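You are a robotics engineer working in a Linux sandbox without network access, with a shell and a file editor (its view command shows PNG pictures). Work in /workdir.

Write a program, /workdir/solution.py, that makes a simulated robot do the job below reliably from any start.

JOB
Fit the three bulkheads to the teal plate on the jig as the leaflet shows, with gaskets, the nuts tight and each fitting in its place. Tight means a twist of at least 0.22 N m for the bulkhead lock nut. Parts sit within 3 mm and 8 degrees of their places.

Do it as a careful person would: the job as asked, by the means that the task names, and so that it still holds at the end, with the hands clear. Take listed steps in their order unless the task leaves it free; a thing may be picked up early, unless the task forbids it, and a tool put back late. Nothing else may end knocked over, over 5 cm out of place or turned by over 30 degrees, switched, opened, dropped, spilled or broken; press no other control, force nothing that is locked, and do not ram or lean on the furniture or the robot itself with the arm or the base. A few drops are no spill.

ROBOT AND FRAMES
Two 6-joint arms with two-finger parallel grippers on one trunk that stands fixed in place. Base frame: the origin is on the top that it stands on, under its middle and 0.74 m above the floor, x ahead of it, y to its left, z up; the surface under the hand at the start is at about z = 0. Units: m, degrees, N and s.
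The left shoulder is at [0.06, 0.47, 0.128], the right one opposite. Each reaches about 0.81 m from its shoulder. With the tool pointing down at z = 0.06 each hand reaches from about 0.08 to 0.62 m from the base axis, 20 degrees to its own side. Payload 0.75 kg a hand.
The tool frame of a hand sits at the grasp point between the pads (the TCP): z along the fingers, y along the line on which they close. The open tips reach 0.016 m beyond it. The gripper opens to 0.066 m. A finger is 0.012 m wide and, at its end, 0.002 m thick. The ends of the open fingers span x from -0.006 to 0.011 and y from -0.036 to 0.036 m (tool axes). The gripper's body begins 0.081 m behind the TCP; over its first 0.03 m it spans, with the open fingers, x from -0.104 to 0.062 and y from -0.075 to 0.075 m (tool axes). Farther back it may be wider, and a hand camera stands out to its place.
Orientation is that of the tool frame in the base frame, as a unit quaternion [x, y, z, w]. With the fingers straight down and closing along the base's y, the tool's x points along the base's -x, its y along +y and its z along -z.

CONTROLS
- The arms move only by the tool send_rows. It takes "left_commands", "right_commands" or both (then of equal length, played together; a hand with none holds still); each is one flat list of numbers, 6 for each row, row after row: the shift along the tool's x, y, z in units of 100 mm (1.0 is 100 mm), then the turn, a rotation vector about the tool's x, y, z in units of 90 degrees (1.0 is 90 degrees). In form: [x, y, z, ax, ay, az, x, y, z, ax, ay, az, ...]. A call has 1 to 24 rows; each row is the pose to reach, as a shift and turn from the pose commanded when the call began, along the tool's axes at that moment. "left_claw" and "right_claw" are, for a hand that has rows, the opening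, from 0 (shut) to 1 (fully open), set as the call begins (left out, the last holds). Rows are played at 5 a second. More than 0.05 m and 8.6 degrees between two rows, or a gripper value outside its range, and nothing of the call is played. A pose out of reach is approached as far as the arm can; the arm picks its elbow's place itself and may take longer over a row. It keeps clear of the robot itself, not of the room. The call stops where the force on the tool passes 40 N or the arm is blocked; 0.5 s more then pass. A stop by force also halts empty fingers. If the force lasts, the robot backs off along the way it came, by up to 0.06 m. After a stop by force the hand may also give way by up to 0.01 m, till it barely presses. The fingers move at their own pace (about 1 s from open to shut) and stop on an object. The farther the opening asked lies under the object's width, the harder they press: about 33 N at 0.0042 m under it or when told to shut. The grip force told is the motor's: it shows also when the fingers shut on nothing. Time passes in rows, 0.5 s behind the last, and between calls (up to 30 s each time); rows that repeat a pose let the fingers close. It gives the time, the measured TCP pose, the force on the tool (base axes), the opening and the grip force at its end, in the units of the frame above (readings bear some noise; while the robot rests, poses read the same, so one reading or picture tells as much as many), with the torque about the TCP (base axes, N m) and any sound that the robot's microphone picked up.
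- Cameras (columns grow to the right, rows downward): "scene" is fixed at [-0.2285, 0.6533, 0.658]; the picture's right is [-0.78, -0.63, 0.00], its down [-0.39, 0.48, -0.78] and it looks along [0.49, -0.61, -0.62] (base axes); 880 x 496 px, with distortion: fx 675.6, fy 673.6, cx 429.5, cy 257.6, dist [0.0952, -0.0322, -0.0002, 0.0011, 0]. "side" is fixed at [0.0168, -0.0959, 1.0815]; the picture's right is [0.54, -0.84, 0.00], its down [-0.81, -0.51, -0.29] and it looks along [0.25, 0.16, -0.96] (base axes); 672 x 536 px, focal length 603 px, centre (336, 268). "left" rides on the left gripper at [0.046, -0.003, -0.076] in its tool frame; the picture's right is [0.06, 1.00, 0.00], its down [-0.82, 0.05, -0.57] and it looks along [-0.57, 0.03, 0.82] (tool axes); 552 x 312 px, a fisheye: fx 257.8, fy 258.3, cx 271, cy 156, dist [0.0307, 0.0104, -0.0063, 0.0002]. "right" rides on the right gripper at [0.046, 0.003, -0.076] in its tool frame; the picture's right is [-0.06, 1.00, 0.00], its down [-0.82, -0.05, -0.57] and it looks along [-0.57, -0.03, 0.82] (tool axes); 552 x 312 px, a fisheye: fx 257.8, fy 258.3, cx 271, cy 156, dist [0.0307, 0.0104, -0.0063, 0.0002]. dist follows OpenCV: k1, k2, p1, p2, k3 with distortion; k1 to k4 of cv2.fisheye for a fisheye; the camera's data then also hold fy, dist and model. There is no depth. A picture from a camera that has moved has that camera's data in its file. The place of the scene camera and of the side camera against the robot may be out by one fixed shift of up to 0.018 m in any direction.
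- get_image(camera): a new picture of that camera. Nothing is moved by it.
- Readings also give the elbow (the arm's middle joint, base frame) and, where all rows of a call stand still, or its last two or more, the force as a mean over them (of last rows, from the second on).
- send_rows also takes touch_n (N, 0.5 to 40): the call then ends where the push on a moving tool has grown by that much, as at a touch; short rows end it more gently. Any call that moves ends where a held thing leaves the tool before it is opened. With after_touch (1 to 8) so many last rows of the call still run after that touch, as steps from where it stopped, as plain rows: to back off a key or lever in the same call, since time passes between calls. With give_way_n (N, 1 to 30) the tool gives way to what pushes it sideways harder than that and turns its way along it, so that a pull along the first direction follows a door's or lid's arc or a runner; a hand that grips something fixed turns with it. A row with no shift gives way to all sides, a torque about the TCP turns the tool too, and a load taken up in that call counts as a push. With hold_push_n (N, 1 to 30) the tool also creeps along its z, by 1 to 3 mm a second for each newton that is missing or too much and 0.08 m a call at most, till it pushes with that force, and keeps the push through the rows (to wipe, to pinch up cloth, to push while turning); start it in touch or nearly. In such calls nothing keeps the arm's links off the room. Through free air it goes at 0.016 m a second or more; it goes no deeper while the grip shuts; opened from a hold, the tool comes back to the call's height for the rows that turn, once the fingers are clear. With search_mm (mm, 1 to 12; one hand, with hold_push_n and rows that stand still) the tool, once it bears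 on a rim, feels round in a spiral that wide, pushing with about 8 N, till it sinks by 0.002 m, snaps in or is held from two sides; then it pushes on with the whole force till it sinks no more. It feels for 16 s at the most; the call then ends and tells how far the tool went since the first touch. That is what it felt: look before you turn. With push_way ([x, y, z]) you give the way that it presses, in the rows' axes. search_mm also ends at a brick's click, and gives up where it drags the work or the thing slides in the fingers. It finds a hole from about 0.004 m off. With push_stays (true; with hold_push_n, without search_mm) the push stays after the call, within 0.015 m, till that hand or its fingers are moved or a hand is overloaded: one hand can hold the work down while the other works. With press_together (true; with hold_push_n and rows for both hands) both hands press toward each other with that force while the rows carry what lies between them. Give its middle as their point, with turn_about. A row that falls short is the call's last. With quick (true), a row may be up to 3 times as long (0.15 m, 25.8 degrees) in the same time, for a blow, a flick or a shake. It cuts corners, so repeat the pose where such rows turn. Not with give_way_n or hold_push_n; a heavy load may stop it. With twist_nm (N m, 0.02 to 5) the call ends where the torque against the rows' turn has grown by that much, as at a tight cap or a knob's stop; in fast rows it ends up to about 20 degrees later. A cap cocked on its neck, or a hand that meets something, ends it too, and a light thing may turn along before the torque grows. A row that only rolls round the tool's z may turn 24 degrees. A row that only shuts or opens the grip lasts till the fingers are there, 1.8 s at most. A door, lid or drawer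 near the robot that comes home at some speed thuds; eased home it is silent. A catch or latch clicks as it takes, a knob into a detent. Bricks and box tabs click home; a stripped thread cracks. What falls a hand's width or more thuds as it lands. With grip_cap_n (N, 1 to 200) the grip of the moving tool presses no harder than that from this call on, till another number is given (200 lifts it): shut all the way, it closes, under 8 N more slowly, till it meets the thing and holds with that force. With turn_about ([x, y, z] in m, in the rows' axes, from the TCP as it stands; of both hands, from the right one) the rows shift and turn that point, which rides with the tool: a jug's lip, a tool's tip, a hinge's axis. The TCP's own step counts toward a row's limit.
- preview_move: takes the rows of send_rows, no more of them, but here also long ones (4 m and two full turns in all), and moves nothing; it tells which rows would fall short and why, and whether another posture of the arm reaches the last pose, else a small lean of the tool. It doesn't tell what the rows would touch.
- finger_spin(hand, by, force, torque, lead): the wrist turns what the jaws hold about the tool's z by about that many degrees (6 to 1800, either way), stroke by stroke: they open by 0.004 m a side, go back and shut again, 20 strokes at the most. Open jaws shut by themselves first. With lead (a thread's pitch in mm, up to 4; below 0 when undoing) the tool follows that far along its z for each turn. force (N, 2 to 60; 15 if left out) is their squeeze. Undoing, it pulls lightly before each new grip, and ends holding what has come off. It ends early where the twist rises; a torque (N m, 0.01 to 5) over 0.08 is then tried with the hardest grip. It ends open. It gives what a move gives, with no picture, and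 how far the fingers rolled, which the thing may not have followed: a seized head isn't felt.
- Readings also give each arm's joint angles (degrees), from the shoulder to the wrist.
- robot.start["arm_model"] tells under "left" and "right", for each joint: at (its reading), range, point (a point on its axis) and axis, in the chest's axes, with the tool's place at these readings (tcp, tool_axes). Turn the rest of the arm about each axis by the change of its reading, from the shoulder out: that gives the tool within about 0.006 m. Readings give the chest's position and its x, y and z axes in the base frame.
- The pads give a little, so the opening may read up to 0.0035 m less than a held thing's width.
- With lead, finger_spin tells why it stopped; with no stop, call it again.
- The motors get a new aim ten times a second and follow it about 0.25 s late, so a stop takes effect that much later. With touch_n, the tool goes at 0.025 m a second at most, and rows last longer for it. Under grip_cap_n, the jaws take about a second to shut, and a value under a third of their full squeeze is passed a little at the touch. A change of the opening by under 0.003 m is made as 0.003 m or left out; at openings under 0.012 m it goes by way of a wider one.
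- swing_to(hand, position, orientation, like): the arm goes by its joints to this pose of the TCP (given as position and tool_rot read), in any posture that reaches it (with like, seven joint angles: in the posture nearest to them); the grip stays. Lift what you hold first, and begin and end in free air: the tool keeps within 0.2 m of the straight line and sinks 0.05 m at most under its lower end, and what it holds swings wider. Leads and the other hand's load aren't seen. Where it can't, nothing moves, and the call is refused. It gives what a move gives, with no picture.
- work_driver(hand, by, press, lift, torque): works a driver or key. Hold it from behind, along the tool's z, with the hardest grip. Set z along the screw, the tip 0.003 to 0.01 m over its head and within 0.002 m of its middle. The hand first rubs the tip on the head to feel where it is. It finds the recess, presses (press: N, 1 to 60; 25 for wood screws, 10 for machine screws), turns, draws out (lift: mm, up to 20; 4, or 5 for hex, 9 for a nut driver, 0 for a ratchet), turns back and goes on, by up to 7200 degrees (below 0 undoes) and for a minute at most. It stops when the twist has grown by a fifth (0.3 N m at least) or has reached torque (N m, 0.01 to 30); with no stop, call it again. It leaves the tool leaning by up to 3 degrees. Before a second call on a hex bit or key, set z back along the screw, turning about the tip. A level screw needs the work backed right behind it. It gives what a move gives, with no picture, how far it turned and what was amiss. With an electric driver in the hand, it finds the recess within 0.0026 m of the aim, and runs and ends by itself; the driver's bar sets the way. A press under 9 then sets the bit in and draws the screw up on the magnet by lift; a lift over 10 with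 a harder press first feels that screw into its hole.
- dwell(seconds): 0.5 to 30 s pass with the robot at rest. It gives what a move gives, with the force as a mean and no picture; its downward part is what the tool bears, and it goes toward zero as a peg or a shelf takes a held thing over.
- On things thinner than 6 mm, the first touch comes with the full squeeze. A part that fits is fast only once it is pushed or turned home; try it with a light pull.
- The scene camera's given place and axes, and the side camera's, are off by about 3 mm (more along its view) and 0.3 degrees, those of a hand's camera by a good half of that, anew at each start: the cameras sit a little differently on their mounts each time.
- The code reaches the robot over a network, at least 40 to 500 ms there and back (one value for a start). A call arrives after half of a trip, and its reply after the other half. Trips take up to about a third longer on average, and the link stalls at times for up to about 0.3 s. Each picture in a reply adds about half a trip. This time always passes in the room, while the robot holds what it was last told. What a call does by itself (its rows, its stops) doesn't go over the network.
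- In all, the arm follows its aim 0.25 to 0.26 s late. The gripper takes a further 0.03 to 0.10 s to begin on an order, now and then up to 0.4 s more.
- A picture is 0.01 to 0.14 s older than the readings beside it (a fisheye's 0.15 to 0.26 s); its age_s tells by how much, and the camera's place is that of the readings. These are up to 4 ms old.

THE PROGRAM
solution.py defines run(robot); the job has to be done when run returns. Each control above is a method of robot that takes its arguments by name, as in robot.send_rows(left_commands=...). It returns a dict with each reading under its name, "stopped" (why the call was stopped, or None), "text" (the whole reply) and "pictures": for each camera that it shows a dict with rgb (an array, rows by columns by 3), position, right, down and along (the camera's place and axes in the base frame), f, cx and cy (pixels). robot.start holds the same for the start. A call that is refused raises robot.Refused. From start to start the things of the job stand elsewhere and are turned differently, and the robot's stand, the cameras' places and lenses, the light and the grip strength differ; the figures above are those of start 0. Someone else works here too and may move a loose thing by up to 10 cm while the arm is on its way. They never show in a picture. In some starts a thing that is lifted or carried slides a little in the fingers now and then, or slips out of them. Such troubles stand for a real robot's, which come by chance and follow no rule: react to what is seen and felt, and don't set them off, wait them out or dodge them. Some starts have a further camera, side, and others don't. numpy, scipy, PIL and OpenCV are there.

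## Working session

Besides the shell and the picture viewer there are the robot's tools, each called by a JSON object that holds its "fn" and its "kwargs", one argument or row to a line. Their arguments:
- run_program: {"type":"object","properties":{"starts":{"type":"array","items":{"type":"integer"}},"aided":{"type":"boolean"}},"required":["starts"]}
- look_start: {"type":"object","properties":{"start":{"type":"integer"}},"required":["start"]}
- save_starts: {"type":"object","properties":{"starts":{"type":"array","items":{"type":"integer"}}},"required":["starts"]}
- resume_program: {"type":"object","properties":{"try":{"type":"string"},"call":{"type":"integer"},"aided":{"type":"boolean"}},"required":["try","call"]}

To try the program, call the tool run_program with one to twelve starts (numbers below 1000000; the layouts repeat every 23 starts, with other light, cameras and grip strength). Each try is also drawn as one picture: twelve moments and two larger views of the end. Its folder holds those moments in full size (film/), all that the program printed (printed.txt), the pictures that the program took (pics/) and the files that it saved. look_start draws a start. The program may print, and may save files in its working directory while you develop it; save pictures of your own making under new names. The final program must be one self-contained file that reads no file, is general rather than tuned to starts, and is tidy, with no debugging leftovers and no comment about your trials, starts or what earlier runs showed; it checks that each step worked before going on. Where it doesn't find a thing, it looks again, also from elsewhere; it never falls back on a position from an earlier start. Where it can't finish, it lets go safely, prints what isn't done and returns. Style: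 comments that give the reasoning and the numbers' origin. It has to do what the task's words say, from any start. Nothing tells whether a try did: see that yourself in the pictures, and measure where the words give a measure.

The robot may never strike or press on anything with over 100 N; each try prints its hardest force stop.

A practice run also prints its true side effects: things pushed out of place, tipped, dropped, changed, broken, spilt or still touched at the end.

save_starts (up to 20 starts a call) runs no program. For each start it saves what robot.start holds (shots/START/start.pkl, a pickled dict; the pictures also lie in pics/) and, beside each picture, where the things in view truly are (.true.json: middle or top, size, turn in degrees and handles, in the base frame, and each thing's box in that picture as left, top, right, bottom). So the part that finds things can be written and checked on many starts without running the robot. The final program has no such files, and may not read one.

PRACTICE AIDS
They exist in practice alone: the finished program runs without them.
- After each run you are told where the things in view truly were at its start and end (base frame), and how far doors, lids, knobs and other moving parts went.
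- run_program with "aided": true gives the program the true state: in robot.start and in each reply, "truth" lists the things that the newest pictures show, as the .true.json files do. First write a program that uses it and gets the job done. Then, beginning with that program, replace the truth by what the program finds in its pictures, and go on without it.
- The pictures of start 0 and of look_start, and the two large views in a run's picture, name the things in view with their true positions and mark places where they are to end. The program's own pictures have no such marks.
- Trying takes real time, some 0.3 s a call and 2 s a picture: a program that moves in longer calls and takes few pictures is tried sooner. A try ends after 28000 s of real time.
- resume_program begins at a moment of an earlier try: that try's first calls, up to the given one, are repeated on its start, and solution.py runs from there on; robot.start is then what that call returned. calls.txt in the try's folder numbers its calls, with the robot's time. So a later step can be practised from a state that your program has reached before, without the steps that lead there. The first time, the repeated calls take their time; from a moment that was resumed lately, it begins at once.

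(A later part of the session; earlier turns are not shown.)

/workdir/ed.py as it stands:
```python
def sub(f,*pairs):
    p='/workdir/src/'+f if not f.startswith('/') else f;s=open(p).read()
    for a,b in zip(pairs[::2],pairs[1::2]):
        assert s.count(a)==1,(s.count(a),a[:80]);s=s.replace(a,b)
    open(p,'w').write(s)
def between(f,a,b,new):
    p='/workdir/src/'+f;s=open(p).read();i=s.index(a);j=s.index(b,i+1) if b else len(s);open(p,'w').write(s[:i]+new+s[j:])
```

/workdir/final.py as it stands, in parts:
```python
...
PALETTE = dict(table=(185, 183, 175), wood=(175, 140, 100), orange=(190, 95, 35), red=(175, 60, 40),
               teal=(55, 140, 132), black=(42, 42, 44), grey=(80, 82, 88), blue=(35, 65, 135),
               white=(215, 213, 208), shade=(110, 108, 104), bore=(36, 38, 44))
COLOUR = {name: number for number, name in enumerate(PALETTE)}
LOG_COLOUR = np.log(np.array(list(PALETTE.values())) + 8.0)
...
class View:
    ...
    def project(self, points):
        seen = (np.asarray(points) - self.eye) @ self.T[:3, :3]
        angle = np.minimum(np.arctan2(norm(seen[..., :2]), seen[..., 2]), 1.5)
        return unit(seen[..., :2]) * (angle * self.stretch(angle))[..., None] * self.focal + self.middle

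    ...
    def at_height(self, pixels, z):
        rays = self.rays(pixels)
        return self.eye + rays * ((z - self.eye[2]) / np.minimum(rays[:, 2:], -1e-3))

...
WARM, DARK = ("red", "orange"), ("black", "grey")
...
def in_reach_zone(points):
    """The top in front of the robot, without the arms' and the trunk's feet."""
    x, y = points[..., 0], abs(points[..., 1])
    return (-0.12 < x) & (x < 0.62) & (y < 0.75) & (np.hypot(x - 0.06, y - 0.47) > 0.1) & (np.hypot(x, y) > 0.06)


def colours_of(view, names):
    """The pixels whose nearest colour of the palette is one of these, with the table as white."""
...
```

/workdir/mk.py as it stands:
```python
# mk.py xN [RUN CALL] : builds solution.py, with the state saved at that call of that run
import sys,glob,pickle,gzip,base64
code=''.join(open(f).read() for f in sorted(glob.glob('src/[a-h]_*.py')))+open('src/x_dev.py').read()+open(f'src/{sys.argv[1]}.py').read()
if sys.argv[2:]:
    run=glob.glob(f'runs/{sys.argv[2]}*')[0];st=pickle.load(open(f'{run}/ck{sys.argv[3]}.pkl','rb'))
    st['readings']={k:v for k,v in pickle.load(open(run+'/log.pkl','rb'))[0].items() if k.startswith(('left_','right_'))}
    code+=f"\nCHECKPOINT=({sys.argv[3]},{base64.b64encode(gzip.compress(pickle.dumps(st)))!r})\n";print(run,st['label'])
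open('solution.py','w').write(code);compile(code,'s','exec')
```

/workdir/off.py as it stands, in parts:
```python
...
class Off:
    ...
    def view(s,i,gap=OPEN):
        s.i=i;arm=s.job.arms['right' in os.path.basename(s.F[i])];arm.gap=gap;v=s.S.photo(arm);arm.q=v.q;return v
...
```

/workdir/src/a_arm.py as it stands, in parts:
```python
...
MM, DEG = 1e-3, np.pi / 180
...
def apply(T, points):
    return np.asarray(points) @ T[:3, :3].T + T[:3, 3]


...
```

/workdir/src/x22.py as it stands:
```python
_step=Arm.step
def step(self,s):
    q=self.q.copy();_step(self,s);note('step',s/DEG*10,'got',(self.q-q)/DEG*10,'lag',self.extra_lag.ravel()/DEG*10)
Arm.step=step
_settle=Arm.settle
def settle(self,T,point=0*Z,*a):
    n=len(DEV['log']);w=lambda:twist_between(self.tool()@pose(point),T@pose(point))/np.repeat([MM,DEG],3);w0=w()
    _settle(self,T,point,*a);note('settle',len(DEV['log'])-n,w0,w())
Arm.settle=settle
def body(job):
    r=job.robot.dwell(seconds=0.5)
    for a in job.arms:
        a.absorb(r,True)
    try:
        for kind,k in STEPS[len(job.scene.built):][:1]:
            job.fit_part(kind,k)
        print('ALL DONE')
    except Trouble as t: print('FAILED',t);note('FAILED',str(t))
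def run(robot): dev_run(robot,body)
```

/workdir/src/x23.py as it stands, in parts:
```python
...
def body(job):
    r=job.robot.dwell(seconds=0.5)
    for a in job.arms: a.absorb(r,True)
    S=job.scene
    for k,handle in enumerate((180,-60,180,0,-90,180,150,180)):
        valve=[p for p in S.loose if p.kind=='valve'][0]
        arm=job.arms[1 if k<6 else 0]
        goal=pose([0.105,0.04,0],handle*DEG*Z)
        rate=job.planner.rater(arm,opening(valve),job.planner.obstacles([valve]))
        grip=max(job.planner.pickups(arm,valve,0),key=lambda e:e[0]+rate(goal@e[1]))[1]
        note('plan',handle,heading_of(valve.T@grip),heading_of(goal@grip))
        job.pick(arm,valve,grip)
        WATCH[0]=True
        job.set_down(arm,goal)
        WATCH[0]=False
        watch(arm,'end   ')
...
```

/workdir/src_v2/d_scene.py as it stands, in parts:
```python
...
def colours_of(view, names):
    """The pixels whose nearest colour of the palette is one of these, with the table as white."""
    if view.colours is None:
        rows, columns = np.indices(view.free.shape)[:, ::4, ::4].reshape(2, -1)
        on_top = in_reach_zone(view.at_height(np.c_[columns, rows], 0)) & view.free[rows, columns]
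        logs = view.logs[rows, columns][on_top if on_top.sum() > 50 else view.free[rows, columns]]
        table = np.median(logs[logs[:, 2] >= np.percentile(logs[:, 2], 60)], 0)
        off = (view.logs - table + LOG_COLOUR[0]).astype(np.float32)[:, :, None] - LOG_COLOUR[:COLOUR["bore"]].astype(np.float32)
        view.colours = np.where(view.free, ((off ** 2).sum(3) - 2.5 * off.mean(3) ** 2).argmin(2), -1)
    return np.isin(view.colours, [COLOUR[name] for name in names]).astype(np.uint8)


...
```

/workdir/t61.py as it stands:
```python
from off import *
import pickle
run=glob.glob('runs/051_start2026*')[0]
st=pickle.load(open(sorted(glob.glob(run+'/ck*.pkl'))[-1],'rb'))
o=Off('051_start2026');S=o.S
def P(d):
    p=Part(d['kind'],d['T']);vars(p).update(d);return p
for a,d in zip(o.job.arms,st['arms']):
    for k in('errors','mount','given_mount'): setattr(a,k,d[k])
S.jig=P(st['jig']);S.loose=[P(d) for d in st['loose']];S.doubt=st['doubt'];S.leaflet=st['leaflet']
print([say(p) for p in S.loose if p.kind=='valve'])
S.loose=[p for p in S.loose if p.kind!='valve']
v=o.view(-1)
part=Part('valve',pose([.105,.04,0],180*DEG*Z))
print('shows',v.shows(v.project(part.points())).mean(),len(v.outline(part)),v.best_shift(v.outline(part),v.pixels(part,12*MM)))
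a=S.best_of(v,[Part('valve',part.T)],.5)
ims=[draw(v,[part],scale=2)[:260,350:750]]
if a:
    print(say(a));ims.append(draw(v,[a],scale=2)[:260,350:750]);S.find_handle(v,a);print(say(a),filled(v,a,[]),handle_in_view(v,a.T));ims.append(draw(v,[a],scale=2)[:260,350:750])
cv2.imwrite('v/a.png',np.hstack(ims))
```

View /workdir/v/a.png

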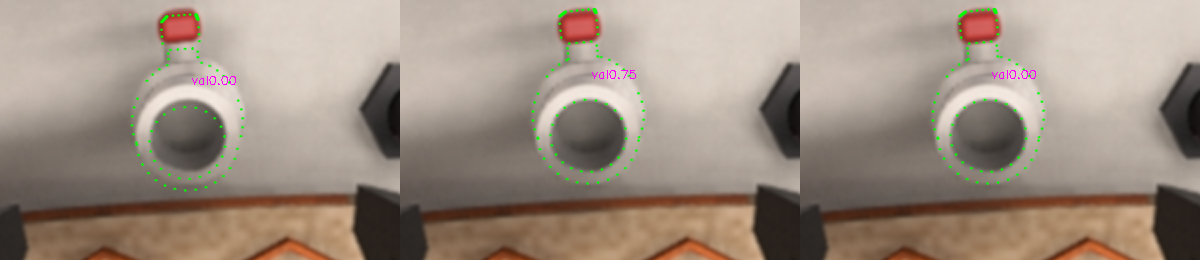

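```bash
cd /workdir && cat >> t61.py <<'EOF'
u=v.project(apply(a.T,np.array([29.7,0,77])*MM)).round().astype(int);print(u)
colours_of(v,WARM)
print(list(PALETTE));print(v.colours[u[1]-9:u[1]+10:2,u[0]-12:u[0]+13:2]);print(np.exp(v.logs[u[1],u[0]])-8, np.exp(v.logs[u[1],u[0]+40])-8)
rows, columns = np.indices(v.free.shape)[:, ::4, ::4].reshape(2, -1)
on_top = in_reach_zone(v.at_height(np.c_[columns, rows], 0)) & v.free[rows, columns]
logs = v.logs[rows, columns][on_top];table = np.median(logs[logs[:, 2] >= np.percentile(logs[:, 2], 60)], 0);print(np.exp(table)-8)
off=v.logs[u[1],u[0]]-table+LOG_COLOUR[0]-LOG_COLOUR[:-1];print(((off ** 2).sum(1) - 2.5 * off.mean(1) ** 2).round(3).tolist(),np.exp(v.logs[u[1],u[0]]-table+LOG_COLOUR[0])-8)
EOF
python t61.py | tail -16; grep -n "reds_at\|WARM" src/[a-f]_*.py | cut -c1-170
```

```text
valve [0.0953, 0.0402, 0.0432] tilt 0 toward 139 score 0.00 perched False 0.9914772727272727 -4.600000000000001
[264  14]
['table', 'wood', 'orange', 'red', 'teal', 'black', 'grey', 'blue', 'white', 'shade', 'bore']
[[0 0 0 9 1 1 1 1 1 1 0 0 0]
 [0 0 1 3 3 3 3 3 3 3 1 0 0]
 [0 9 3 3 3 3 3 3 3 3 3 1 0]
 [0 1 3 3 1 1 1 1 1 1 3 1 0]
 [9 1 3 3 1 1 1 1 1 1 3 1 0]
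 [9 1 3 3 1 1 1 1 1 1 3 1 0]
 [9 9 3 3 3 3 3 3 3 3 3 1 0]
 [0 9 3 3 3 3 3 3 3 3 1 0 0]
 [0 0 9 1 1 1 9 9 0 0 0 0 0]
 [0 0 9 9 0 0 0 0 0 0 0 0 0]]
[207.57  94.51  90.69] [219.19 208.91 198.  ]
[214.22 201.76 190.28]
[0.421, 0.139, 0.478, 0.244, 1.573, 0.704, 0.422, 1.983, 0.516, 0.303] [179.23  85.34  83.09]
src/d_scene.py:7:WARM, DARK = ("red", "orange"), ("black", "grey")
src/d_scene.py:10:         WARM: dict(gasket=(200, 1600), valve=(25, 900)), ("white",): dict(valve=(150, 4000)),
src/d_scene.py:13:ALIKE = dict(black=DARK + ("shade",), grey=DARK + ("shade",), blue=DARK + ("blue",), red=WARM, teal=("teal",),
src/d_scene.py:98:def reds_at(view, points):
src/d_scene.py:102:    return colours_of(view, WARM)[row, column] > 0
src/d_scene.py:109:    return (reds_at(view, points[in_sight]) - 0.2).sum()
src/d_scene.py:331:        rings = [view.at_height(middle, 24 * MM)[0] * [1, 1, 0] for middle, area in self.blobs(view, WARM) if 150 < area < 2000]
src/d_scene.py:408:                part.score = (part.score + 0.2) * (reds_at(view, stub).sum() < 2)  # none of it hangs on the stub
```

```bash
cd /workdir && python - <<'EOF'
from ed import *
sub('d_scene.py','''        off = (view.logs - table + LOG_COLOUR[0]).astype(np.float32)[:, :, None] - LOG_COLOUR[:COLOUR["bore"]].astype(np.float32)
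        view.colours = np.where(view.free, ((off ** 2).sum(3) - 2.5 * off.mean(3) ** 2).argmin(2), -1)
''','''        logs = (view.logs - table + LOG_COLOUR[0]).astype(np.float32)
        off = logs[:, :, None] - LOG_COLOUR[:COLOUR["bore"]].astype(np.float32)
        view.colours = np.where(view.free, ((off ** 2).sum(3) - 2.5 * off.mean(3) ** 2).argmin(2), -1)
        # Gloss turns red to a pink that is nearer to wood, but has twice its step from green to red and none from blue.
        pink = (logs[..., 0] - logs[..., 1] > 0.42) & (logs[..., 1] - logs[..., 2] < 0.15)
        view.colours[pink & (view.colours == COLOUR["wood"])] = COLOUR["red"]
''')
EOF
python t61.py | head -4; cat t58.py; nproc
```

```text
[]
shows 1.0 105 (array([ 0.16, -2.84]), np.float64(0.8820862003295991))
valve [0.0953, 0.0402, 0.0432] tilt 0 toward 139 score 0.75 perched False
valve [0.0953, 0.0402, 0.0432] tilt 0 toward 137 score 0.75 perched False 1.0 18.400000000000006
from off import *
NAMES={'bulkhead plate':'plate','small bulkhead':'bulkhead','bulkhead gasket':'gasket','drain valve':'valve','overflow pipe':'pipe','return barb':'barb','bulkhead lock nut':'nut'}
for n in map(int,sys.argv[1:]):
    o=Off(f'0[34][90]_start{n}');o.begin();S=o.S
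    tr={}
    for f in glob.glob(f'shots/{n}/pics/*.true.json'):
        for t in json.load(open(f))['things']:
            if t['name'] in NAMES: tr[tuple(t['centre'])]=NAMES[t['name']]
    out=[]
    for p in S.loose:
        c=[np.array(c) for c,k in tr.items() if k==p.kind]
        if not c: continue
        d=min((p.centre()-x for x in c),key=norm)*1e3
        if norm(d[:2])>9 or abs(d[2])>5 or p.score<.7: out.append(f"{p.kind}{d.round().astype(int).tolist()} s{p.score:.2f}")
    print(n,len(S.loose),S.missing(),out,flush=True)
2
```

```bash
cd /workdir && (python t58.py 1000 1001 1002 1003 1004 1005 1006 1007 1008 1009 1010 1011 1012 1013 1014 1015 1016 1017 1018 1019 1020 1021 1022 > o1.txt 2>&1 &) ; sed -i 's/(180,-60,180,0,-90,180,150,180)/(180,0,-90,180,150,180,-150,90)/; s/k<6/k<5/' src/x23.py; python mk.py x23 050_start2026 44
```

```text
runs/050_start2026 swept
```

{"fn": "resume_program", "kwargs": {
  "try": "050_start2026",
  "call": 44,
  "aided": true
}}

```text
start 2026: the program ran to its end; ended at 365 s after 181 calls; force stops 0; side effects: none; picture: runs/052_start2026/film.png
truly, at the start (base frame, m): bulkhead plate middle [0.25, 0.306, 0.024], turned -91.0 degrees; small bulkhead middle [0.121, 0.145, 0.016], turned -59.0 degrees; bulkhead gasket middle [0.31, 0.066, 0.019], turned -92.0 degrees; small bulkhead middle [0.385, 0.342, 0.016], turned -12.0 degrees; bulkhead gasket middle [0.308, -0.004, 0.019], turned -92.0 degrees; small bulkhead middle [0.156, 0.309, 0.016], turned 153.0 degrees; bulkhead gasket middle [0.305, -0.074, 0.019], turned -92.0 degrees; drain valve middle [0.236, -0.269, 0.044], turned -11.0 degrees; overflow pipe middle [0.369, -0.214, 0.056], turned -174.0 degrees; return barb middle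 [0.392, 0.031, 0.037], turned -55.0 degrees; bulkhead lock nut middle [0.328, -0.452, 0.008], turned 159.0 degrees; bulkhead lock nut middle [-0.017, -0.22, 0.008], turned 19.0 degrees; bulkhead lock nut middle [0.221, -0.348, 0.008], turned 33.0 degrees; gasket board middle [0.308, -0.004, 0.009], turned -92.0 degrees; fitting board middle [0.378, -0.248, 0.014], turned -111.0 degrees; plate rest middle [0.25, 0.306, 0.01], turned -91.0 degrees
truly, at the end (base frame, m): bulkhead plate middle [0.25, 0.306, 0.024], turned -91.0 degrees; small bulkhead middle [0.121, 0.145, 0.016], turned -59.0 degrees; bulkhead gasket middle [0.31, 0.066, 0.019], turned -92.0 degrees; small bulkhead middle [0.385, 0.342, 0.016], turned -12.0 degrees; bulkhead gasket middle [0.308, -0.004, 0.019], turned -92.0 degrees; small bulkhead middle [0.156, 0.309, 0.016], turned 153.0 degrees; bulkhead gasket middle [0.305, -0.074, 0.019], turned -92.0 degrees; drain valve middle [0.108, 0.051, 0.044], turned 179.0 degrees; overflow pipe middle [0.369, -0.214, 0.056], turned -174.0 degrees; return barb middle [0.392, 0.031, 0.037], turned -55.0 degrees; bulkhead lock nut middle [0.328, -0.452, 0.008], turned 159.0 degrees; bulkhead lock nut middle [-0.017, -0.22, 0.008], turned 19.0 degrees; bulkhead lock nut middle [0.221, -0.348, 0.008], turned 33.0 degrees; gasket board middle [0.308, -0.004, 0.009], turned -92.0 degrees; plate rest middle [0.25, 0.306, 0.01], turned -91.0 degrees; fitting board middle [0.378, -0.248, 0.014], turned -111.0 degrees
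```

```bash
cd /workdir && grep -v "jig score\|closely\| hold \|gripped" runs/052_start2026/notes.txt | cut -c1-160; cat o1.txt
```

```text
#45 p-1 plan 180 h107/l0 h30/l0
#61 p3 touch 0 [-1.5 0.3 0.8 -0.0 0.2 0.3]
#62 p3 touch 0 [-1.4 0.6 0.7 -0.1 0.2 0.3]
#63 p3 set down 1.37
#64 p3 watch before h30/l0 model [103.3 40.6 1.4] [0.2 0.1] [[0.1, 0.044, 0.045], 0, -88.0]
#66 p3 watch after  h30/l0 model [103.1 40.9 1.4] [0.2 0.0] [[0.1, 0.044, 0.044], 0, -87.0]
#68 p3 watch end    h31/l0 model [102.1 39.8 35.6] [0.2 -0.0] [[0.1, 0.044, 0.044], 0, -87.0]
#68 p3 plan 0 h-0/l0 h180/l0
#84 p7 touch 0 [0.9 -0.5 1.2 0.0 0.1 -0.2]
#85 p7 touch 0 [0.9 0.1 0.6 -0.1 0.1 -0.2]
#86 p7 set down 0.75
#87 p7 watch before h-179/l0 model [105.9 40.6 0.8] [0.1 -0.0] [[0.119, 0.041, 0.044], 1, 91.0]
#89 p7 watch after  h-179/l0 model [107.2 40.5 0.9] [-0.1 0.0] [[0.119, 0.04, 0.044], 0, 91.0]
#91 p7 watch end    h-179/l0 model [108.4 41.8 33.3] [-0.3 -0.1] [[0.119, 0.041, 0.044], 0, 91.0]
#91 p7 plan -90 h150/l0 h60/l0
#105 p11 touch 0 [-0.2 -0.7 1.4 -0.3 -0.0 0.1]
#106 p11 touch 0 [0.0 -0.2 1.7 -0.6 0.0 0.1]
#107 p11 set down 2.52
#108 p11 watch before h60/l0 model [105.0 38.3 2.5] [0.0 0.7] [[0.11, 0.034, 0.045], 1, 0.0]
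#110 p11 watch after  h60/l0 model [105.0 38.7 2.9] [0.0 0.7] [[0.11, 0.034, 0.044], 0, -1.0]
#112 p11 watch end    h59/l0 model [106.3 39.1 35.5] [-0.0 0.5] [[0.11, 0.034, 0.044], 0, -1.0]
#112 p11 plan 180 h120/l0 h30/l0
#127 p15 touch 0 [-0.4 1.2 2.1 0.3 -0.1 0.2]
#128 p15 touch 0 [-0.1 1.6 1.0 0.3 -0.1 0.2]
#129 p15 touch 5 [-0.3 1.1 1.3 0.1 0.0 0.2]
#130 p15 set down 1.43
#131 p15 watch before h35/l1 model [104.9 41.3 1.4] [-0.1 -0.2] [[0.102, 0.044, 0.044], 0, -88.0]
#133 p15 watch after  h35/l1 model [104.8 41.7 1.5] [-0.1 -0.2] [[0.102, 0.044, 0.044], 0, -88.0]
#135 p15 watch end    h35/l1 model [103.3 41.8 37.0] [-0.0 -0.5] [[0.102, 0.044, 0.044], 0, -88.0]
#135 p15 plan 150 h150/l0 h120/l0
#149 p19 touch 0 [1.3 -0.5 0.2 -0.2 -0.0 -0.2]
#150 p19 touch 0 [1.0 -0.2 0.3 -0.3 -0.1 -0.1]
#151 p19 set down 0.40
#152 p19 watch before h120/l1 model [106.0 39.0 0.4] [-0.1 0.4] [[0.104, 0.047, 0.044], 1, -120.0]
#154 p19 watch after  h120/l1 model [106.1 39.3 0.7] [-0.1 0.3] [[0.105, 0.046, 0.044], 0, -120.0]
#156 p19 watch end    h120/l0 model [104.5 39.6 33.5] [-0.1 0.1] [[0.105, 0.046, 0.044], 0, -120.0]
#156 p19 plan 180 h-60/l0 h-30/l0
#174 p23 touch 0 [-0.2 0.7 0.9 -0.1 0.0 -0.2]
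#175 p23 touch 0 [-0.2 0.5 0.9 -0.1 0.0 -0.2]
#176 p23 set down 0.92
#177 p23 watch before h-30/l1 model [104.2 40.4 0.9] [0.1 0.1] [[0.101, 0.043, 0.044], 0, -91.0]
#179 p23 watch after  h-30/l1 model [104.3 40.0 0.9] [0.1 0.2] [[0.102, 0.043, 0.044], 0, -91.0]
#181 p23 watch end    h-30/l1 model [104.2 40.1 33.0] [0.2 0.4] [[0.102, 0.043, 0.044], 0, -91.0]
#181 p23 plan -150 h-150/l0 h-120/l0
#195 p27 touch 0 [0.3 -1.1 0.5 0.3 -0.3 -0.0]
#196 p27 touch 0 [0.2 -1.3 0.5 0.3 -0.3 -0.0]
#197 p27 set down 0.66
#198 p27 watch before h-121/l0 model [105.1 39.0 0.7] [-0.2 -0.2] [[0.101, 0.039, 0.044], 1, -60.0]
#200 p27 watch after  h-121/l0 model [105.0 38.8 0.7] [-0.2 -0.2] [[0.102, 0.039, 0.044], 0, -60.0]
#202 p27 watch end    h-121/l0 model [105.2 38.4 33.3] [-0.2 0.1] [[0.102, 0.039, 0.044], 0, -60.0]
#202 p27 plan 90 h0/l0 h-120/l0
#218 p31 touch 0 [-0.0 0.0 0.3 0.0 -0.0 0.1]
#219 p31 touch 0 [-0.1 -0.5 0.2 -0.1 -0.0 0.1]
#220 p31 set down 0.05
#221 p31 watch before h-121/l0 model [105.0 39.5 0.0] [-0.0 0.1] [[0.108, 0.051, 0.044], 0, 179.0]
#223 p31 watch after  h-121/l0 model [104.9 39.6 0.1] [-0.0 0.1] [[0.108, 0.051, 0.044], 0, 179.0]
#225 p31 watch end    h-121/l1 model [105.1 39.2 32.6] [-0.1 0.3] [[0.108, 0.051, 0.044], 0, 179.0]
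1000 13 [] ['valve[6, -1, 0] s0.68']
1001 13 [] ['gasket[-3, 1, 0] s0.68', 'barb[-1, -4, 6] s0.89']
1002 12 ['plate'] []
1003 13 [] ['barb[3, -1, 8] s0.84']
1004 13 [] ['bulkhead[-6, -7, 0] s0.98', 'nut[-10, -4, 0] s0.98']
1005 13 [] []
1006 13 [] ['nut[10, 2, 0] s0.99', 'valve[10, 1, -1] s0.76', 'pipe[10, 1, 2] s0.96', 'nut[11, 1, 0] s0.94']
1007 13 [] ['pipe[-3, 1, -9] s0.88', 'barb[3, -2, 6] s0.88']
1008 13 [] ['gasket[2, -1, 0] s0.68']
1009 13 [] []
1010 12 ['bulkhead'] []
1011 13 [] ['nut[-8, -6, 0] s0.98']
1012 13 [] ['barb[4, 2, 5] s0.84', 'pipe[2, 3, -8] s0.89']
1013 12 ['plate', 'nut'] ['gasket[5, 2, 0] s0.70', 'bulkhead[52, -225, 0] s0.53', 'barb[4, 1, 8] s0.80', 'valve[6, 2, 5] s0.87']
1014 13 [] ['nut[-11, -2, 0] s0.99']
1015 13 [] ['pipe[4, 2, -8] s0.81']
1016 13 [] []
1017 13 [] ['plate[-1, 0, 0] s0.63', 'barb[-1, -3, 6] s0.94']
1018 13 [] ['barb[-4, -4, 7] s0.91', 'valve[-2, 0, 6] s0.85']
1019 13 [] ['plate[8, -5, 0] s0.77', 'gasket[6, -8, 0] s0.79', 'bulkhead[10, -2, 0] s0.92']
Traceback (most recent call last):
  File "/workdir/t58.py", line 4, in <module>
    o=Off(f'0[34][90]_start{n}');o.begin();S=o.S
  File "/workdir/off.py", line 11, in __init__
    s.start=pickle.load(open(f'/workdir/shots/{n}/start.pkl','rb'))
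                        ~~~~^^^^^^^^^^^^^^^^^^^^^^^^^^^^^^^^^^^^^^
FileNotFoundError: [Errno 2] No such file or directory: '/workdir/shots/1020/start.pkl'
```

```bash
cd /workdir && sed 's#^from off import \*#import dev;_s=dev.source;dev.source=lambda:_s().replace("> 0.42) &","> 9.42) \&")\nfrom off import *#' t58.py > t62.py && (python t62.py 1002 1010 1013 > o2.txt 2>&1 &); python mko.py 047_start2034 7 x22
```

```text
['pipe [0.3608, -0.1821, 0.0474] tilt 0 toward 178 score 0.98 perched False', 'nut [0.3615, -0.2778, 0.0076] tilt 0 toward -169 score 0.99 perched False', 'nut [0.046, -0.1663, 0.0076] tilt 0 toward -78 score 0.97 perched False', 'nut [0.1492, -0.2491, 0.0076] tilt 0 toward -109 score 0.99 perched False', 'valve [0.3556, -0.3725, 0.0404] tilt 0 toward 123 score 0.68 perched False', 'barb [0.034, -0.3147, 0.041] tilt 0 toward 164 score 0.83 perched False']
```

{"fn": "resume_program", "kwargs": {
  "try": "047_start2034",
  "call": 415,
  "aided": true
}}

```text
start 2034: the program ran to its end; ended at 730 s after 33 calls; force stops 0; side effects: none; picture: runs/053_start2034/film.png
truly, at the start (base frame, m): bulkhead plate middle [0.26, 0.283, 0.024], turned -84.0 degrees; small bulkhead middle [0.056, 0.186, 0.016], turned 102.0 degrees; bulkhead gasket middle [0.357, 0.049, 0.019], turned -93.0 degrees; small bulkhead middle [0.108, 0.299, 0.016], turned -106.0 degrees; bulkhead gasket middle [0.353, -0.02, 0.019], turned -93.0 degrees; small bulkhead middle [0.49, 0.204, 0.016], turned -140.0 degrees; bulkhead gasket middle [0.349, -0.09, 0.019], turned -93.0 degrees; drain valve middle [0.36, -0.365, 0.044], turned 177.0 degrees; overflow pipe middle [0.363, -0.175, 0.048], turned -86.0 degrees; return barb middle [0.036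, -0.312, 0.037], turned 98.0 degrees; bulkhead lock nut middle [0.047, -0.163, 0.008], turned 174.0 degrees; bulkhead lock nut middle [0.152, -0.245, 0.008], turned 4.0 degrees; bulkhead lock nut middle [0.366, -0.27, 0.008], turned -168.0 degrees; gasket board middle [0.353, -0.02, 0.009], turned -93.0 degrees; plate rest middle [0.26, 0.283, 0.01], turned -84.0 degrees; bulkhead leaflet middle [0.568, -0.075, 0.133], turned -99.0 degrees
truly, at the end (base frame, m): bulkhead plate middle [0.208, -0.049, 0.034], turned -90.0 degrees; small bulkhead middle [0.208, -0.134, 0.034], turned 90.0 degrees; bulkhead gasket middle [0.209, 0.036, 0.028], turned -91.0 degrees; small bulkhead middle [0.208, 0.036, 0.034], turned -90.0 degrees; small bulkhead middle [0.208, -0.049, 0.034], turned 150.0 degrees; drain valve middle [0.36, -0.365, 0.044], turned 177.0 degrees; overflow pipe middle [0.363, -0.175, 0.048], turned -86.0 degrees; return barb middle [0.036, -0.312, 0.037], turned 98.0 degrees; bulkhead lock nut middle [0.208, 0.036, 0.051], turned 156.0 degrees; bulkhead lock nut middle [0.152, -0.245, 0.008], turned 4.0 degrees; bulkhead lock nut middle [0.366, -0.27, 0.008], turned -168.0 degrees; gasket board middle [0.353, -0.02, 0.009], turned -93.0 degrees; plate rest middle [0.261, 0.283, 0.01], turned -84.0 degrees; bulkhead leaflet middle [0.568, -0.075, 0.133], turned -99.0 degrees; fitting board middle [0.275, -0.33, 0.014], turned -90.0 degrees
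rt(self,*a)
                                            ~~~~~~~~~^^^^^^^^^
  File "solution.py", line 1954, in fit_part
    self.deliver(holder, seat)
    ~~~~~~~~~~~~^^^^^^^^^^^^^^
  File "solution.py", line 1935, in deliver
    self.screw(arm, part)
    ~~~~~~~~~~^^^^^^^^^^^
  File "solution.py", line 1808, in screw
    if arm.settle(T, 0 * Z, 1 * MM, 1 * MM) > 3 * MM:
       ^^^^^^^^^^^^^^^^^^^^^^^^^^^^^^^^^^^^^^^^^^^^^
TypeError: '>' not supported between instances of 'NoneType' and 'float'
```

```bash
cd /workdir && cat o2.txt; grep -v "jig score\| step " runs/053_start2034/notes.txt | cut -c1-160
```

```text
1002 12 ['plate'] []
1010 12 ['bulkhead'] []
1013 12 ['plate', 'nut'] ['gasket[5, 2, 0] s0.70', 'bulkhead[52, -225, 0] s0.53', 'barb[4, 1, 8] s0.80', 'valve[6, 2, 5] s0.87']
#1 p-1 == nut 0
#1 p-1 take nut right True 1.92 [0.046 -0.166 0.000] h90/l0 [0.209 0.029 0.038] h74/l0
#8 p0 closely ('nut', np.float64(0.97)) [-2.3 -0.1 0.1]
#10 p1 closely ('nut', np.float64(0.95)) [-1.0 0.3 0.1]
#12 p1 settle 2 [-1.9 -1.3 1.0 -0.0 -0.1 -0.3] [0.2 -0.2 0.9 0.2 -0.1 0.3]
#13 p1 settle 0 [0.7 -0.1 0.1 0.2 0.2 -0.3] [0.7 -0.1 0.1 0.2 0.2 -0.3]
#14 p1 gripped nut 39.40 28.60 [-1.2 0.7 0.1]
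#16 p2 hold 0.26 1.22 [-0.7 -0.0 -0.1 0.0 -0.7 0.0]
#19 p3 hold 0.77 1.02 [0.0 0.0 0.0 0.0 0.0 0.0]
#19 p3 line up [-4.5 3.0 -16.6 0.5 -0.4 0.3]
#22 p3 settle 2 [-1.9 -0.5 -0.3 0.0 0.0 -0.1] [-0.3 -0.1 -0.7 0.3 0.1 -0.0]
#23 p4 line up [0.1 -1.4 -0.8 0.4 0.1 -0.2]
#26 p4 settle 3 [0.1 -1.4 -0.8 0.4 0.1 -0.2] [0.0 0.3 -0.5 0.9 -0.1 0.2]
#27 p5 line up [0.0 0.2 -0.5 1.0 -0.1 0.2]
#28 p5 press 0 [-0.4 -0.0 4.4 -0.5 0.1 0.1] [-0.1 0.9 -4.5]
#29 p5 press 0 [0.3 1.0 3.6 0.3 -0.1 0.1] [-2.5 -7.4 -1.0]
#30 p5 inserted 0.61
#33 p5 settle 2 [-0.1 -2.6 -1.0 -0.2 0.0 -0.0] [-0.5 0.5 0.2 0.5 -0.0 -0.3]
Traceback (most recent call last):
  File "solution.py", line 2064, in dev_run
    try: body(job)
         ~~~~^^^^^
  File "solution.py", line 2088, in body
    job.fit_part(kind,k)
    ~~~~~~~~~~~~^^^^^^^^
  File "solution.py", line 2044, in fit_part
    checkpoint(self,a);note('==',*a);return _fit_part(self,*a)
                                            ~~~~~~~~~^^^^^^^^^
  File "solution.py", line 1954, in fit_part
    self.deliver(holder, seat)
    ~~~~~~~~~~~~^^^^^^^^^^^^^^
  File "solution.py", line 1935, in deliver
    self.screw(arm, part)
    ~~~~~~~~~~^^^^^^^^^^^
  File "solution.py", line 1808, in screw
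    if arm.settle(T, 0 * Z, 1 * MM, 1 * MM) > 3 * MM:
       ^^^^^^^^^^^^^^^^^^^^^^^^^^^^^^^^^^^^^^^^^^^^^
TypeError: '>' not supported between instances of 'NoneType' and 'float'
```

```bash
cd /workdir && sed -i "s/    _settle(self,T,point,\*a);note('settle',len(DEV\['log'\])-n,w0,w())/    r=_settle(self,T,point,*a);note('settle',len(DEV['log'])-n,w0,w());return r/; s/\[:1\]:/[:3]:/" src/x22.py && python mko.py 047_start2034 7 x22 >/dev/null
```

```text
(no output)
```

{"fn": "resume_program", "kwargs": {
  "try": "047_start2034",
  "call": 415,
  "aided": true
}}

```text
start 2034: the program ran to its end; ended at 1116 s after 209 calls; force stops 0; side effects: none; picture: runs/054_start2034/film.png
truly, at the start (base frame, m): bulkhead plate middle [0.26, 0.283, 0.024], turned -84.0 degrees; small bulkhead middle [0.056, 0.186, 0.016], turned 102.0 degrees; bulkhead gasket middle [0.357, 0.049, 0.019], turned -93.0 degrees; small bulkhead middle [0.108, 0.299, 0.016], turned -106.0 degrees; bulkhead gasket middle [0.353, -0.02, 0.019], turned -93.0 degrees; small bulkhead middle [0.49, 0.204, 0.016], turned -140.0 degrees; bulkhead gasket middle [0.349, -0.09, 0.019], turned -93.0 degrees; drain valve middle [0.36, -0.365, 0.044], turned 177.0 degrees; overflow pipe middle [0.363, -0.175, 0.048], turned -86.0 degrees; return barb middle [0.036, -0.312, 0.037], turned 98.0 degrees; bulkhead lock nut middle [0.047, -0.163, 0.008], turned 174.0 degrees; bulkhead lock nut middle [0.152, -0.245, 0.008], turned 4.0 degrees; bulkhead lock nut middle [0.366, -0.27, 0.008], turned -168.0 degrees; gasket board middle [0.353, -0.02, 0.009], turned -93.0 degrees; plate rest middle [0.26, 0.283, 0.01], turned -84.0 degrees; bulkhead leaflet middle [0.568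, -0.075, 0.133], turned -99.0 degrees
truly, at the end (base frame, m): bulkhead plate middle [0.209, -0.05, 0.034], turned -90.0 degrees; small bulkhead middle [0.208, -0.135, 0.034], turned 87.0 degrees; bulkhead gasket middle [0.208, 0.035, 0.028], turned -94.0 degrees; small bulkhead middle [0.208, 0.035, 0.034], turned -93.0 degrees; small bulkhead middle [0.208, -0.05, 0.034], turned 147.0 degrees; drain valve middle [0.36, -0.365, 0.044], turned 177.0 degrees; overflow pipe middle [0.363, -0.175, 0.048], turned -86.0 degrees; return barb middle [0.036, -0.312, 0.037], turned 98.0 degrees; bulkhead lock nut middle [0.208, 0.035, 0.045], turned 150.0 degrees; bulkhead lock nut middle [0.208, -0.05, 0.045], turned -7.0 degrees; bulkhead lock nut middle [0.208, -0.135, 0.045], turned -162.0 degrees; gasket board middle [0.353, -0.02, 0.009], turned -93.0 degrees; fitting board middle [0.275, -0.33, 0.014], turned -90.0 degrees; bulkhead leaflet middle [0.568, -0.075, 0.133], turned -99.0 degrees; plate rest middle [0.261, 0.283, 0.01], turned -84.0 degrees
ALL DONE
```

```bash
cd /workdir && grep -v "jig score\| step \|closely\| hold \| press " runs/054_start2034/notes.txt | cut -c1-130
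```

```text
#1 p-1 == nut 0
#1 p-1 take nut right True 1.92 [0.046 -0.166 0.000] h90/l0 [0.209 0.029 0.038] h74/l0
#11 p1 settle 1 [-1.3 -0.8 1.1 0.0 -0.1 -0.1] [-0.9 0.1 1.1 0.3 -0.1 0.1]
#13 p1 settle 1 [0.9 -0.6 -0.5 -0.1 -0.0 -0.3] [-0.3 -0.4 -0.6 -0.0 -0.1 -0.2]
#14 p1 gripped nut 39.00 28.50 [0.9 -0.7 -0.8]
#19 p3 line up [-5.5 2.3 -16.7 0.2 -0.3 0.1]
#32 p3 settle 12 [-1.8 -1.1 -0.6 -0.1 0.1 0.1] [-1.0 -0.4 -0.6 0.6 -0.2 -0.1]
#33 p4 line up [-1.0 -1.8 -1.0 0.6 -0.2 -0.2]
#37 p4 settle 4 [-1.0 -1.8 -1.0 0.6 -0.2 -0.2] [0.1 -0.4 -0.5 -0.2 0.1 0.1]
#38 p5 line up [0.2 -0.5 -0.5 -0.1 0.1 0.0]
#43 p5 inserted 1.22
#46 p5 settle 2 [0.1 0.7 -1.1 0.9 -0.1 -0.0] [0.5 -0.2 -1.0 0.9 0.1 0.0]
#47 p5 stroke 169.50 0.02 40.50 [-0.7 0.5]
#51 p5 settle 3 [0.5 -0.6 -2.9 0.8 -0.0 -0.0] [-0.4 -0.5 -0.6 0.9 0.2 -0.1]
#52 p5 stroke 339.10 0.05 39.20 [-1.4 1.6]
#54 p5 settle 1 [0.6 0.6 -2.2 1.2 0.2 -0.0] [0.2 -0.5 0.0 -0.1 0.1 -0.3]
#55 p5 stroke 508.60 0.11 40.20 [-0.4 0.5]
#58 p5 settle 2 [-0.3 0.2 -1.6 0.1 0.1 -0.0] [0.0 -0.1 0.6 0.2 0.3 0.1]
#59 p5 stroke 677.80 0.07 39.70 [-0.8 1.0]
#65 p5 settle 5 [0.5 -1.0 -1.9 0.1 0.2 0.0] [-0.2 0.6 0.2 0.3 0.1 -0.0]
#66 p5 stroke 847.40 0.07 39.50 [-0.3 0.7]
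#69 p5 settle 2 [0.3 -0.9 -2.1 -0.1 0.2 0.0] [0.2 0.1 -0.4 0.3 0.0 0.1]
#70 p5 stroke 1017.00 0.06 40.30 [-0.1 0.6]
#73 p5 settle 2 [1.0 -0.9 -2.2 0.2 0.1 -0.0] [-0.2 0.8 -0.8 0.5 0.2 -0.0]
#74 p5 STOP send_rows stopped in row 12 (right hand): the torque grew by the amount asked; the commanded pose is now the measured 
#74 p5 stroke 1096.60 -0.25 39.40 [-0.5 1.6]
#78 p5 settle 1 [1.8 0.0 -19.2 -0.7 0.4 -0.9] [-0.4 0.4 0.1 -0.1 0.1 -0.1]
#80 p5 settle 1 [0.2 1.1 -0.3 0.1 -0.1 0.1] [-0.1 0.2 -0.6 -0.2 -0.0 0.1]
#82 p5 tighten 0.26 39.40
#83 p5 tighten 0.30 39.40
#84 p5 tighten 0.33 39.40
#85 p5 tighten 0.39 39.40
#89 p6 at seat [9.1 9.3 5.1 7.5 1.7 0.0]
#89 p6 placed nut 0.91 [-0.0 -0.0 0.0 -0.9 -0.7 -0.0]
#89 p6 == nut 1
#89 p6 take nut right True 2.00 [0.149 -0.249 0.000] h75/l0 [0.207 -0.057 0.038] h74/l0
#97 p8 settle 2 [-2.2 -0.4 0.2 0.1 -0.1 0.2] [-0.4 0.3 0.1 0.5 -0.3 0.1]
#99 p8 settle 1 [-0.3 -1.0 -0.4 0.0 0.1 -0.2] [-0.6 0.5 -0.4 0.4 0.1 -0.1]
#100 p8 gripped nut 38.70 29.00 [-0.1 -0.7 -0.5]
#105 p10 SLID 0.46 0.83 [-0.0 -0.1 2.3 0.2 1.7 -0.0]
#105 p10 line up [-1.5 -3.1 -18.6 1.5 -0.3 -0.0]
#108 p10 settle 2 [-1.2 -1.4 -0.3 0.0 0.0 -0.1] [0.1 0.4 -0.3 0.5 -0.1 0.0]
#109 p11 line up [-0.0 0.1 0.5 0.6 -0.1 0.0]
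#113 p11 inserted 0.61
#115 p11 settle 1 [2.0 0.8 -2.9 -1.0 0.2 -0.0] [0.7 -0.1 0.1 -1.0 0.2 -0.3]
#116 p11 stroke 169.90 0.06 40.20 [0.7 -0.1]
#118 p11 settle 1 [0.6 -0.7 -1.5 -1.2 0.2 -0.0] [-0.2 0.9 0.8 0.3 -0.2 0.3]
#119 p11 stroke 339.30 0.04 39.80 [-0.2 0.8]
#120 p11 settle 0 [0.5 -0.4 -0.7 0.0 -0.0 0.0] [0.5 -0.4 -0.7 0.0 -0.0 0.0]
#121 p11 stroke 509.00 0.03 39.20 [-0.0 0.6]
#123 p11 settle 1 [0.3 -0.8 -2.1 -0.0 0.0 0.0] [-0.2 0.8 0.8 0.6 -0.1 -0.0]
#124 p11 stroke 679.00 0.06 40.30 [-0.4 1.2]
#127 p11 settle 2 [-0.4 -0.4 -1.1 0.3 -0.0 -0.0] [-0.4 -0.7 -0.6 0.6 -0.0 0.0]
#128 p11 stroke 848.60 0.05 39.20 [-0.8 1.3]
#131 p11 settle 2 [0.6 -0.6 -2.0 0.7 0.0 -0.0] [0.3 -0.6 -0.9 0.9 0.0 -0.1]
#132 p11 stroke 1018.50 0.04 39.80 [0.2 1.5]
#137 p11 settle 4 [1.0 -1.2 -2.5 0.9 0.0 -0.0] [0.3 0.0 -0.7 0.2 0.1 -0.1]
#138 p11 STOP send_rows stopped in row 13 (right hand): the torque grew by the amount asked; the commanded pose is now the measure
#138 p11 stroke 1105.10 -0.13 39.40 [-0.5 0.5]
#142 p11 settle 1 [1.0 0.1 -13.7 -0.8 0.4 -0.4] [-0.4 -0.8 -0.1 0.0 0.1 0.0]
#143 p11 settle 0 [-0.2 0.8 0.2 -0.1 0.1 -0.0] [-0.2 0.8 0.2 -0.1 0.1 -0.0]
#145 p11 tighten 0.22 38.70
#146 p11 tighten 0.37 38.70
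#150 p12 at seat [8.4 8.5 8.5 4.9 2.0 0.0]
#150 p12 placed nut 0.84 [0.1 -0.1 0.2 -0.8 -1.2 0.0]
#150 p12 == nut 2
#150 p12 take nut right True 2.00 [0.362 -0.278 0.000] h45/l0 [0.206 -0.141 0.038] h59/l0
#156 p14 settle 0 [-0.6 0.1 0.1 0.2 -0.1 -0.2] [-0.6 0.1 0.1 0.2 -0.1 -0.2]
#158 p14 settle 1 [-0.1 0.2 -1.2 0.2 -0.0 -0.0] [0.5 0.2 -1.1 0.1 -0.2 -0.1]
#159 p14 gripped nut 39.50 28.60 [0.4 -0.5 -1.3]
#164 p16 line up [1.8 -2.1 -20.2 -0.2 -0.1 0.1]
#168 p16 settle 3 [-0.3 -1.3 0.3 0.2 0.1 -0.2] [0.1 0.3 -0.2 0.5 -0.3 -0.0]
#169 p17 line up [-0.5 0.1 -0.1 0.5 -0.2 -0.1]
#173 p17 inserted 0.46
#174 p17 settle 0 [1.0 0.1 -0.6 -0.1 -0.1 -0.0] [1.0 0.1 -0.6 -0.1 -0.1 -0.0]
#175 p17 stroke 169.50 0.07 40.30 [0.7 0.1]
#178 p17 settle 2 [1.1 -1.2 -2.1 -0.4 -0.0 -0.0] [-0.3 -0.0 0.9 0.1 -0.1 -0.1]
#179 p17 stroke 339.20 0.07 39.50 [-0.4 0.5]
#181 p17 settle 1 [0.6 0.6 -1.1 0.4 -0.1 -0.0] [-0.7 -0.3 -0.2 0.3 0.2 -0.2]
#182 p17 stroke 508.90 -0.02 39.50 [0.3 0.5]
#184 p17 settle 1 [0.5 -0.6 -1.9 0.3 0.1 -0.0] [0.5 -0.5 0.3 0.6 -0.1 0.0]
#185 p17 stroke 678.40 0.01 40.30 [0.7 0.8]
#186 p17 settle 0 [-0.0 -1.0 -1.0 0.5 0.1 -0.0] [-0.0 -1.0 -1.0 0.5 0.1 -0.0]
#187 p17 stroke 847.70 0.12 39.20 [0.6 0.9]
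#190 p17 settle 2 [0.1 -0.4 -2.7 0.6 0.0 -0.0] [-0.1 0.0 0.3 1.0 -0.1 0.0]
#191 p17 stroke 1017.30 0.01 39.80 [0.2 0.6]
#194 p17 settle 2 [-0.1 -0.6 -1.5 0.9 -0.1 -0.0] [-0.6 -0.4 -0.3 -0.1 0.2 -0.2]
#195 p17 STOP send_rows stopped in row 14 (right hand): the torque grew by the amount asked; the commanded pose is now the measure
#195 p17 stroke 1112.80 -0.07 40.20 [-0.2 0.1]
#199 p17 settle 1 [-0.0 -0.4 -11.5 -0.8 0.7 -0.5] [-0.4 0.4 -0.8 -0.2 0.2 -0.1]
#201 p17 settle 1 [1.2 -0.6 0.6 -0.1 0.0 -0.4] [0.3 -0.1 0.5 -0.1 -0.1 -0.3]
#203 p17 tighten 0.34 38.70
#204 p17 tighten 0.37 38.70
#209 p18 at seat [9.2 9.2 9.2 6.2 0.9 0.0]
#209 p18 placed nut 0.92 [0.2 -0.2 0.5 -0.5 -1.2 -0.0]
```

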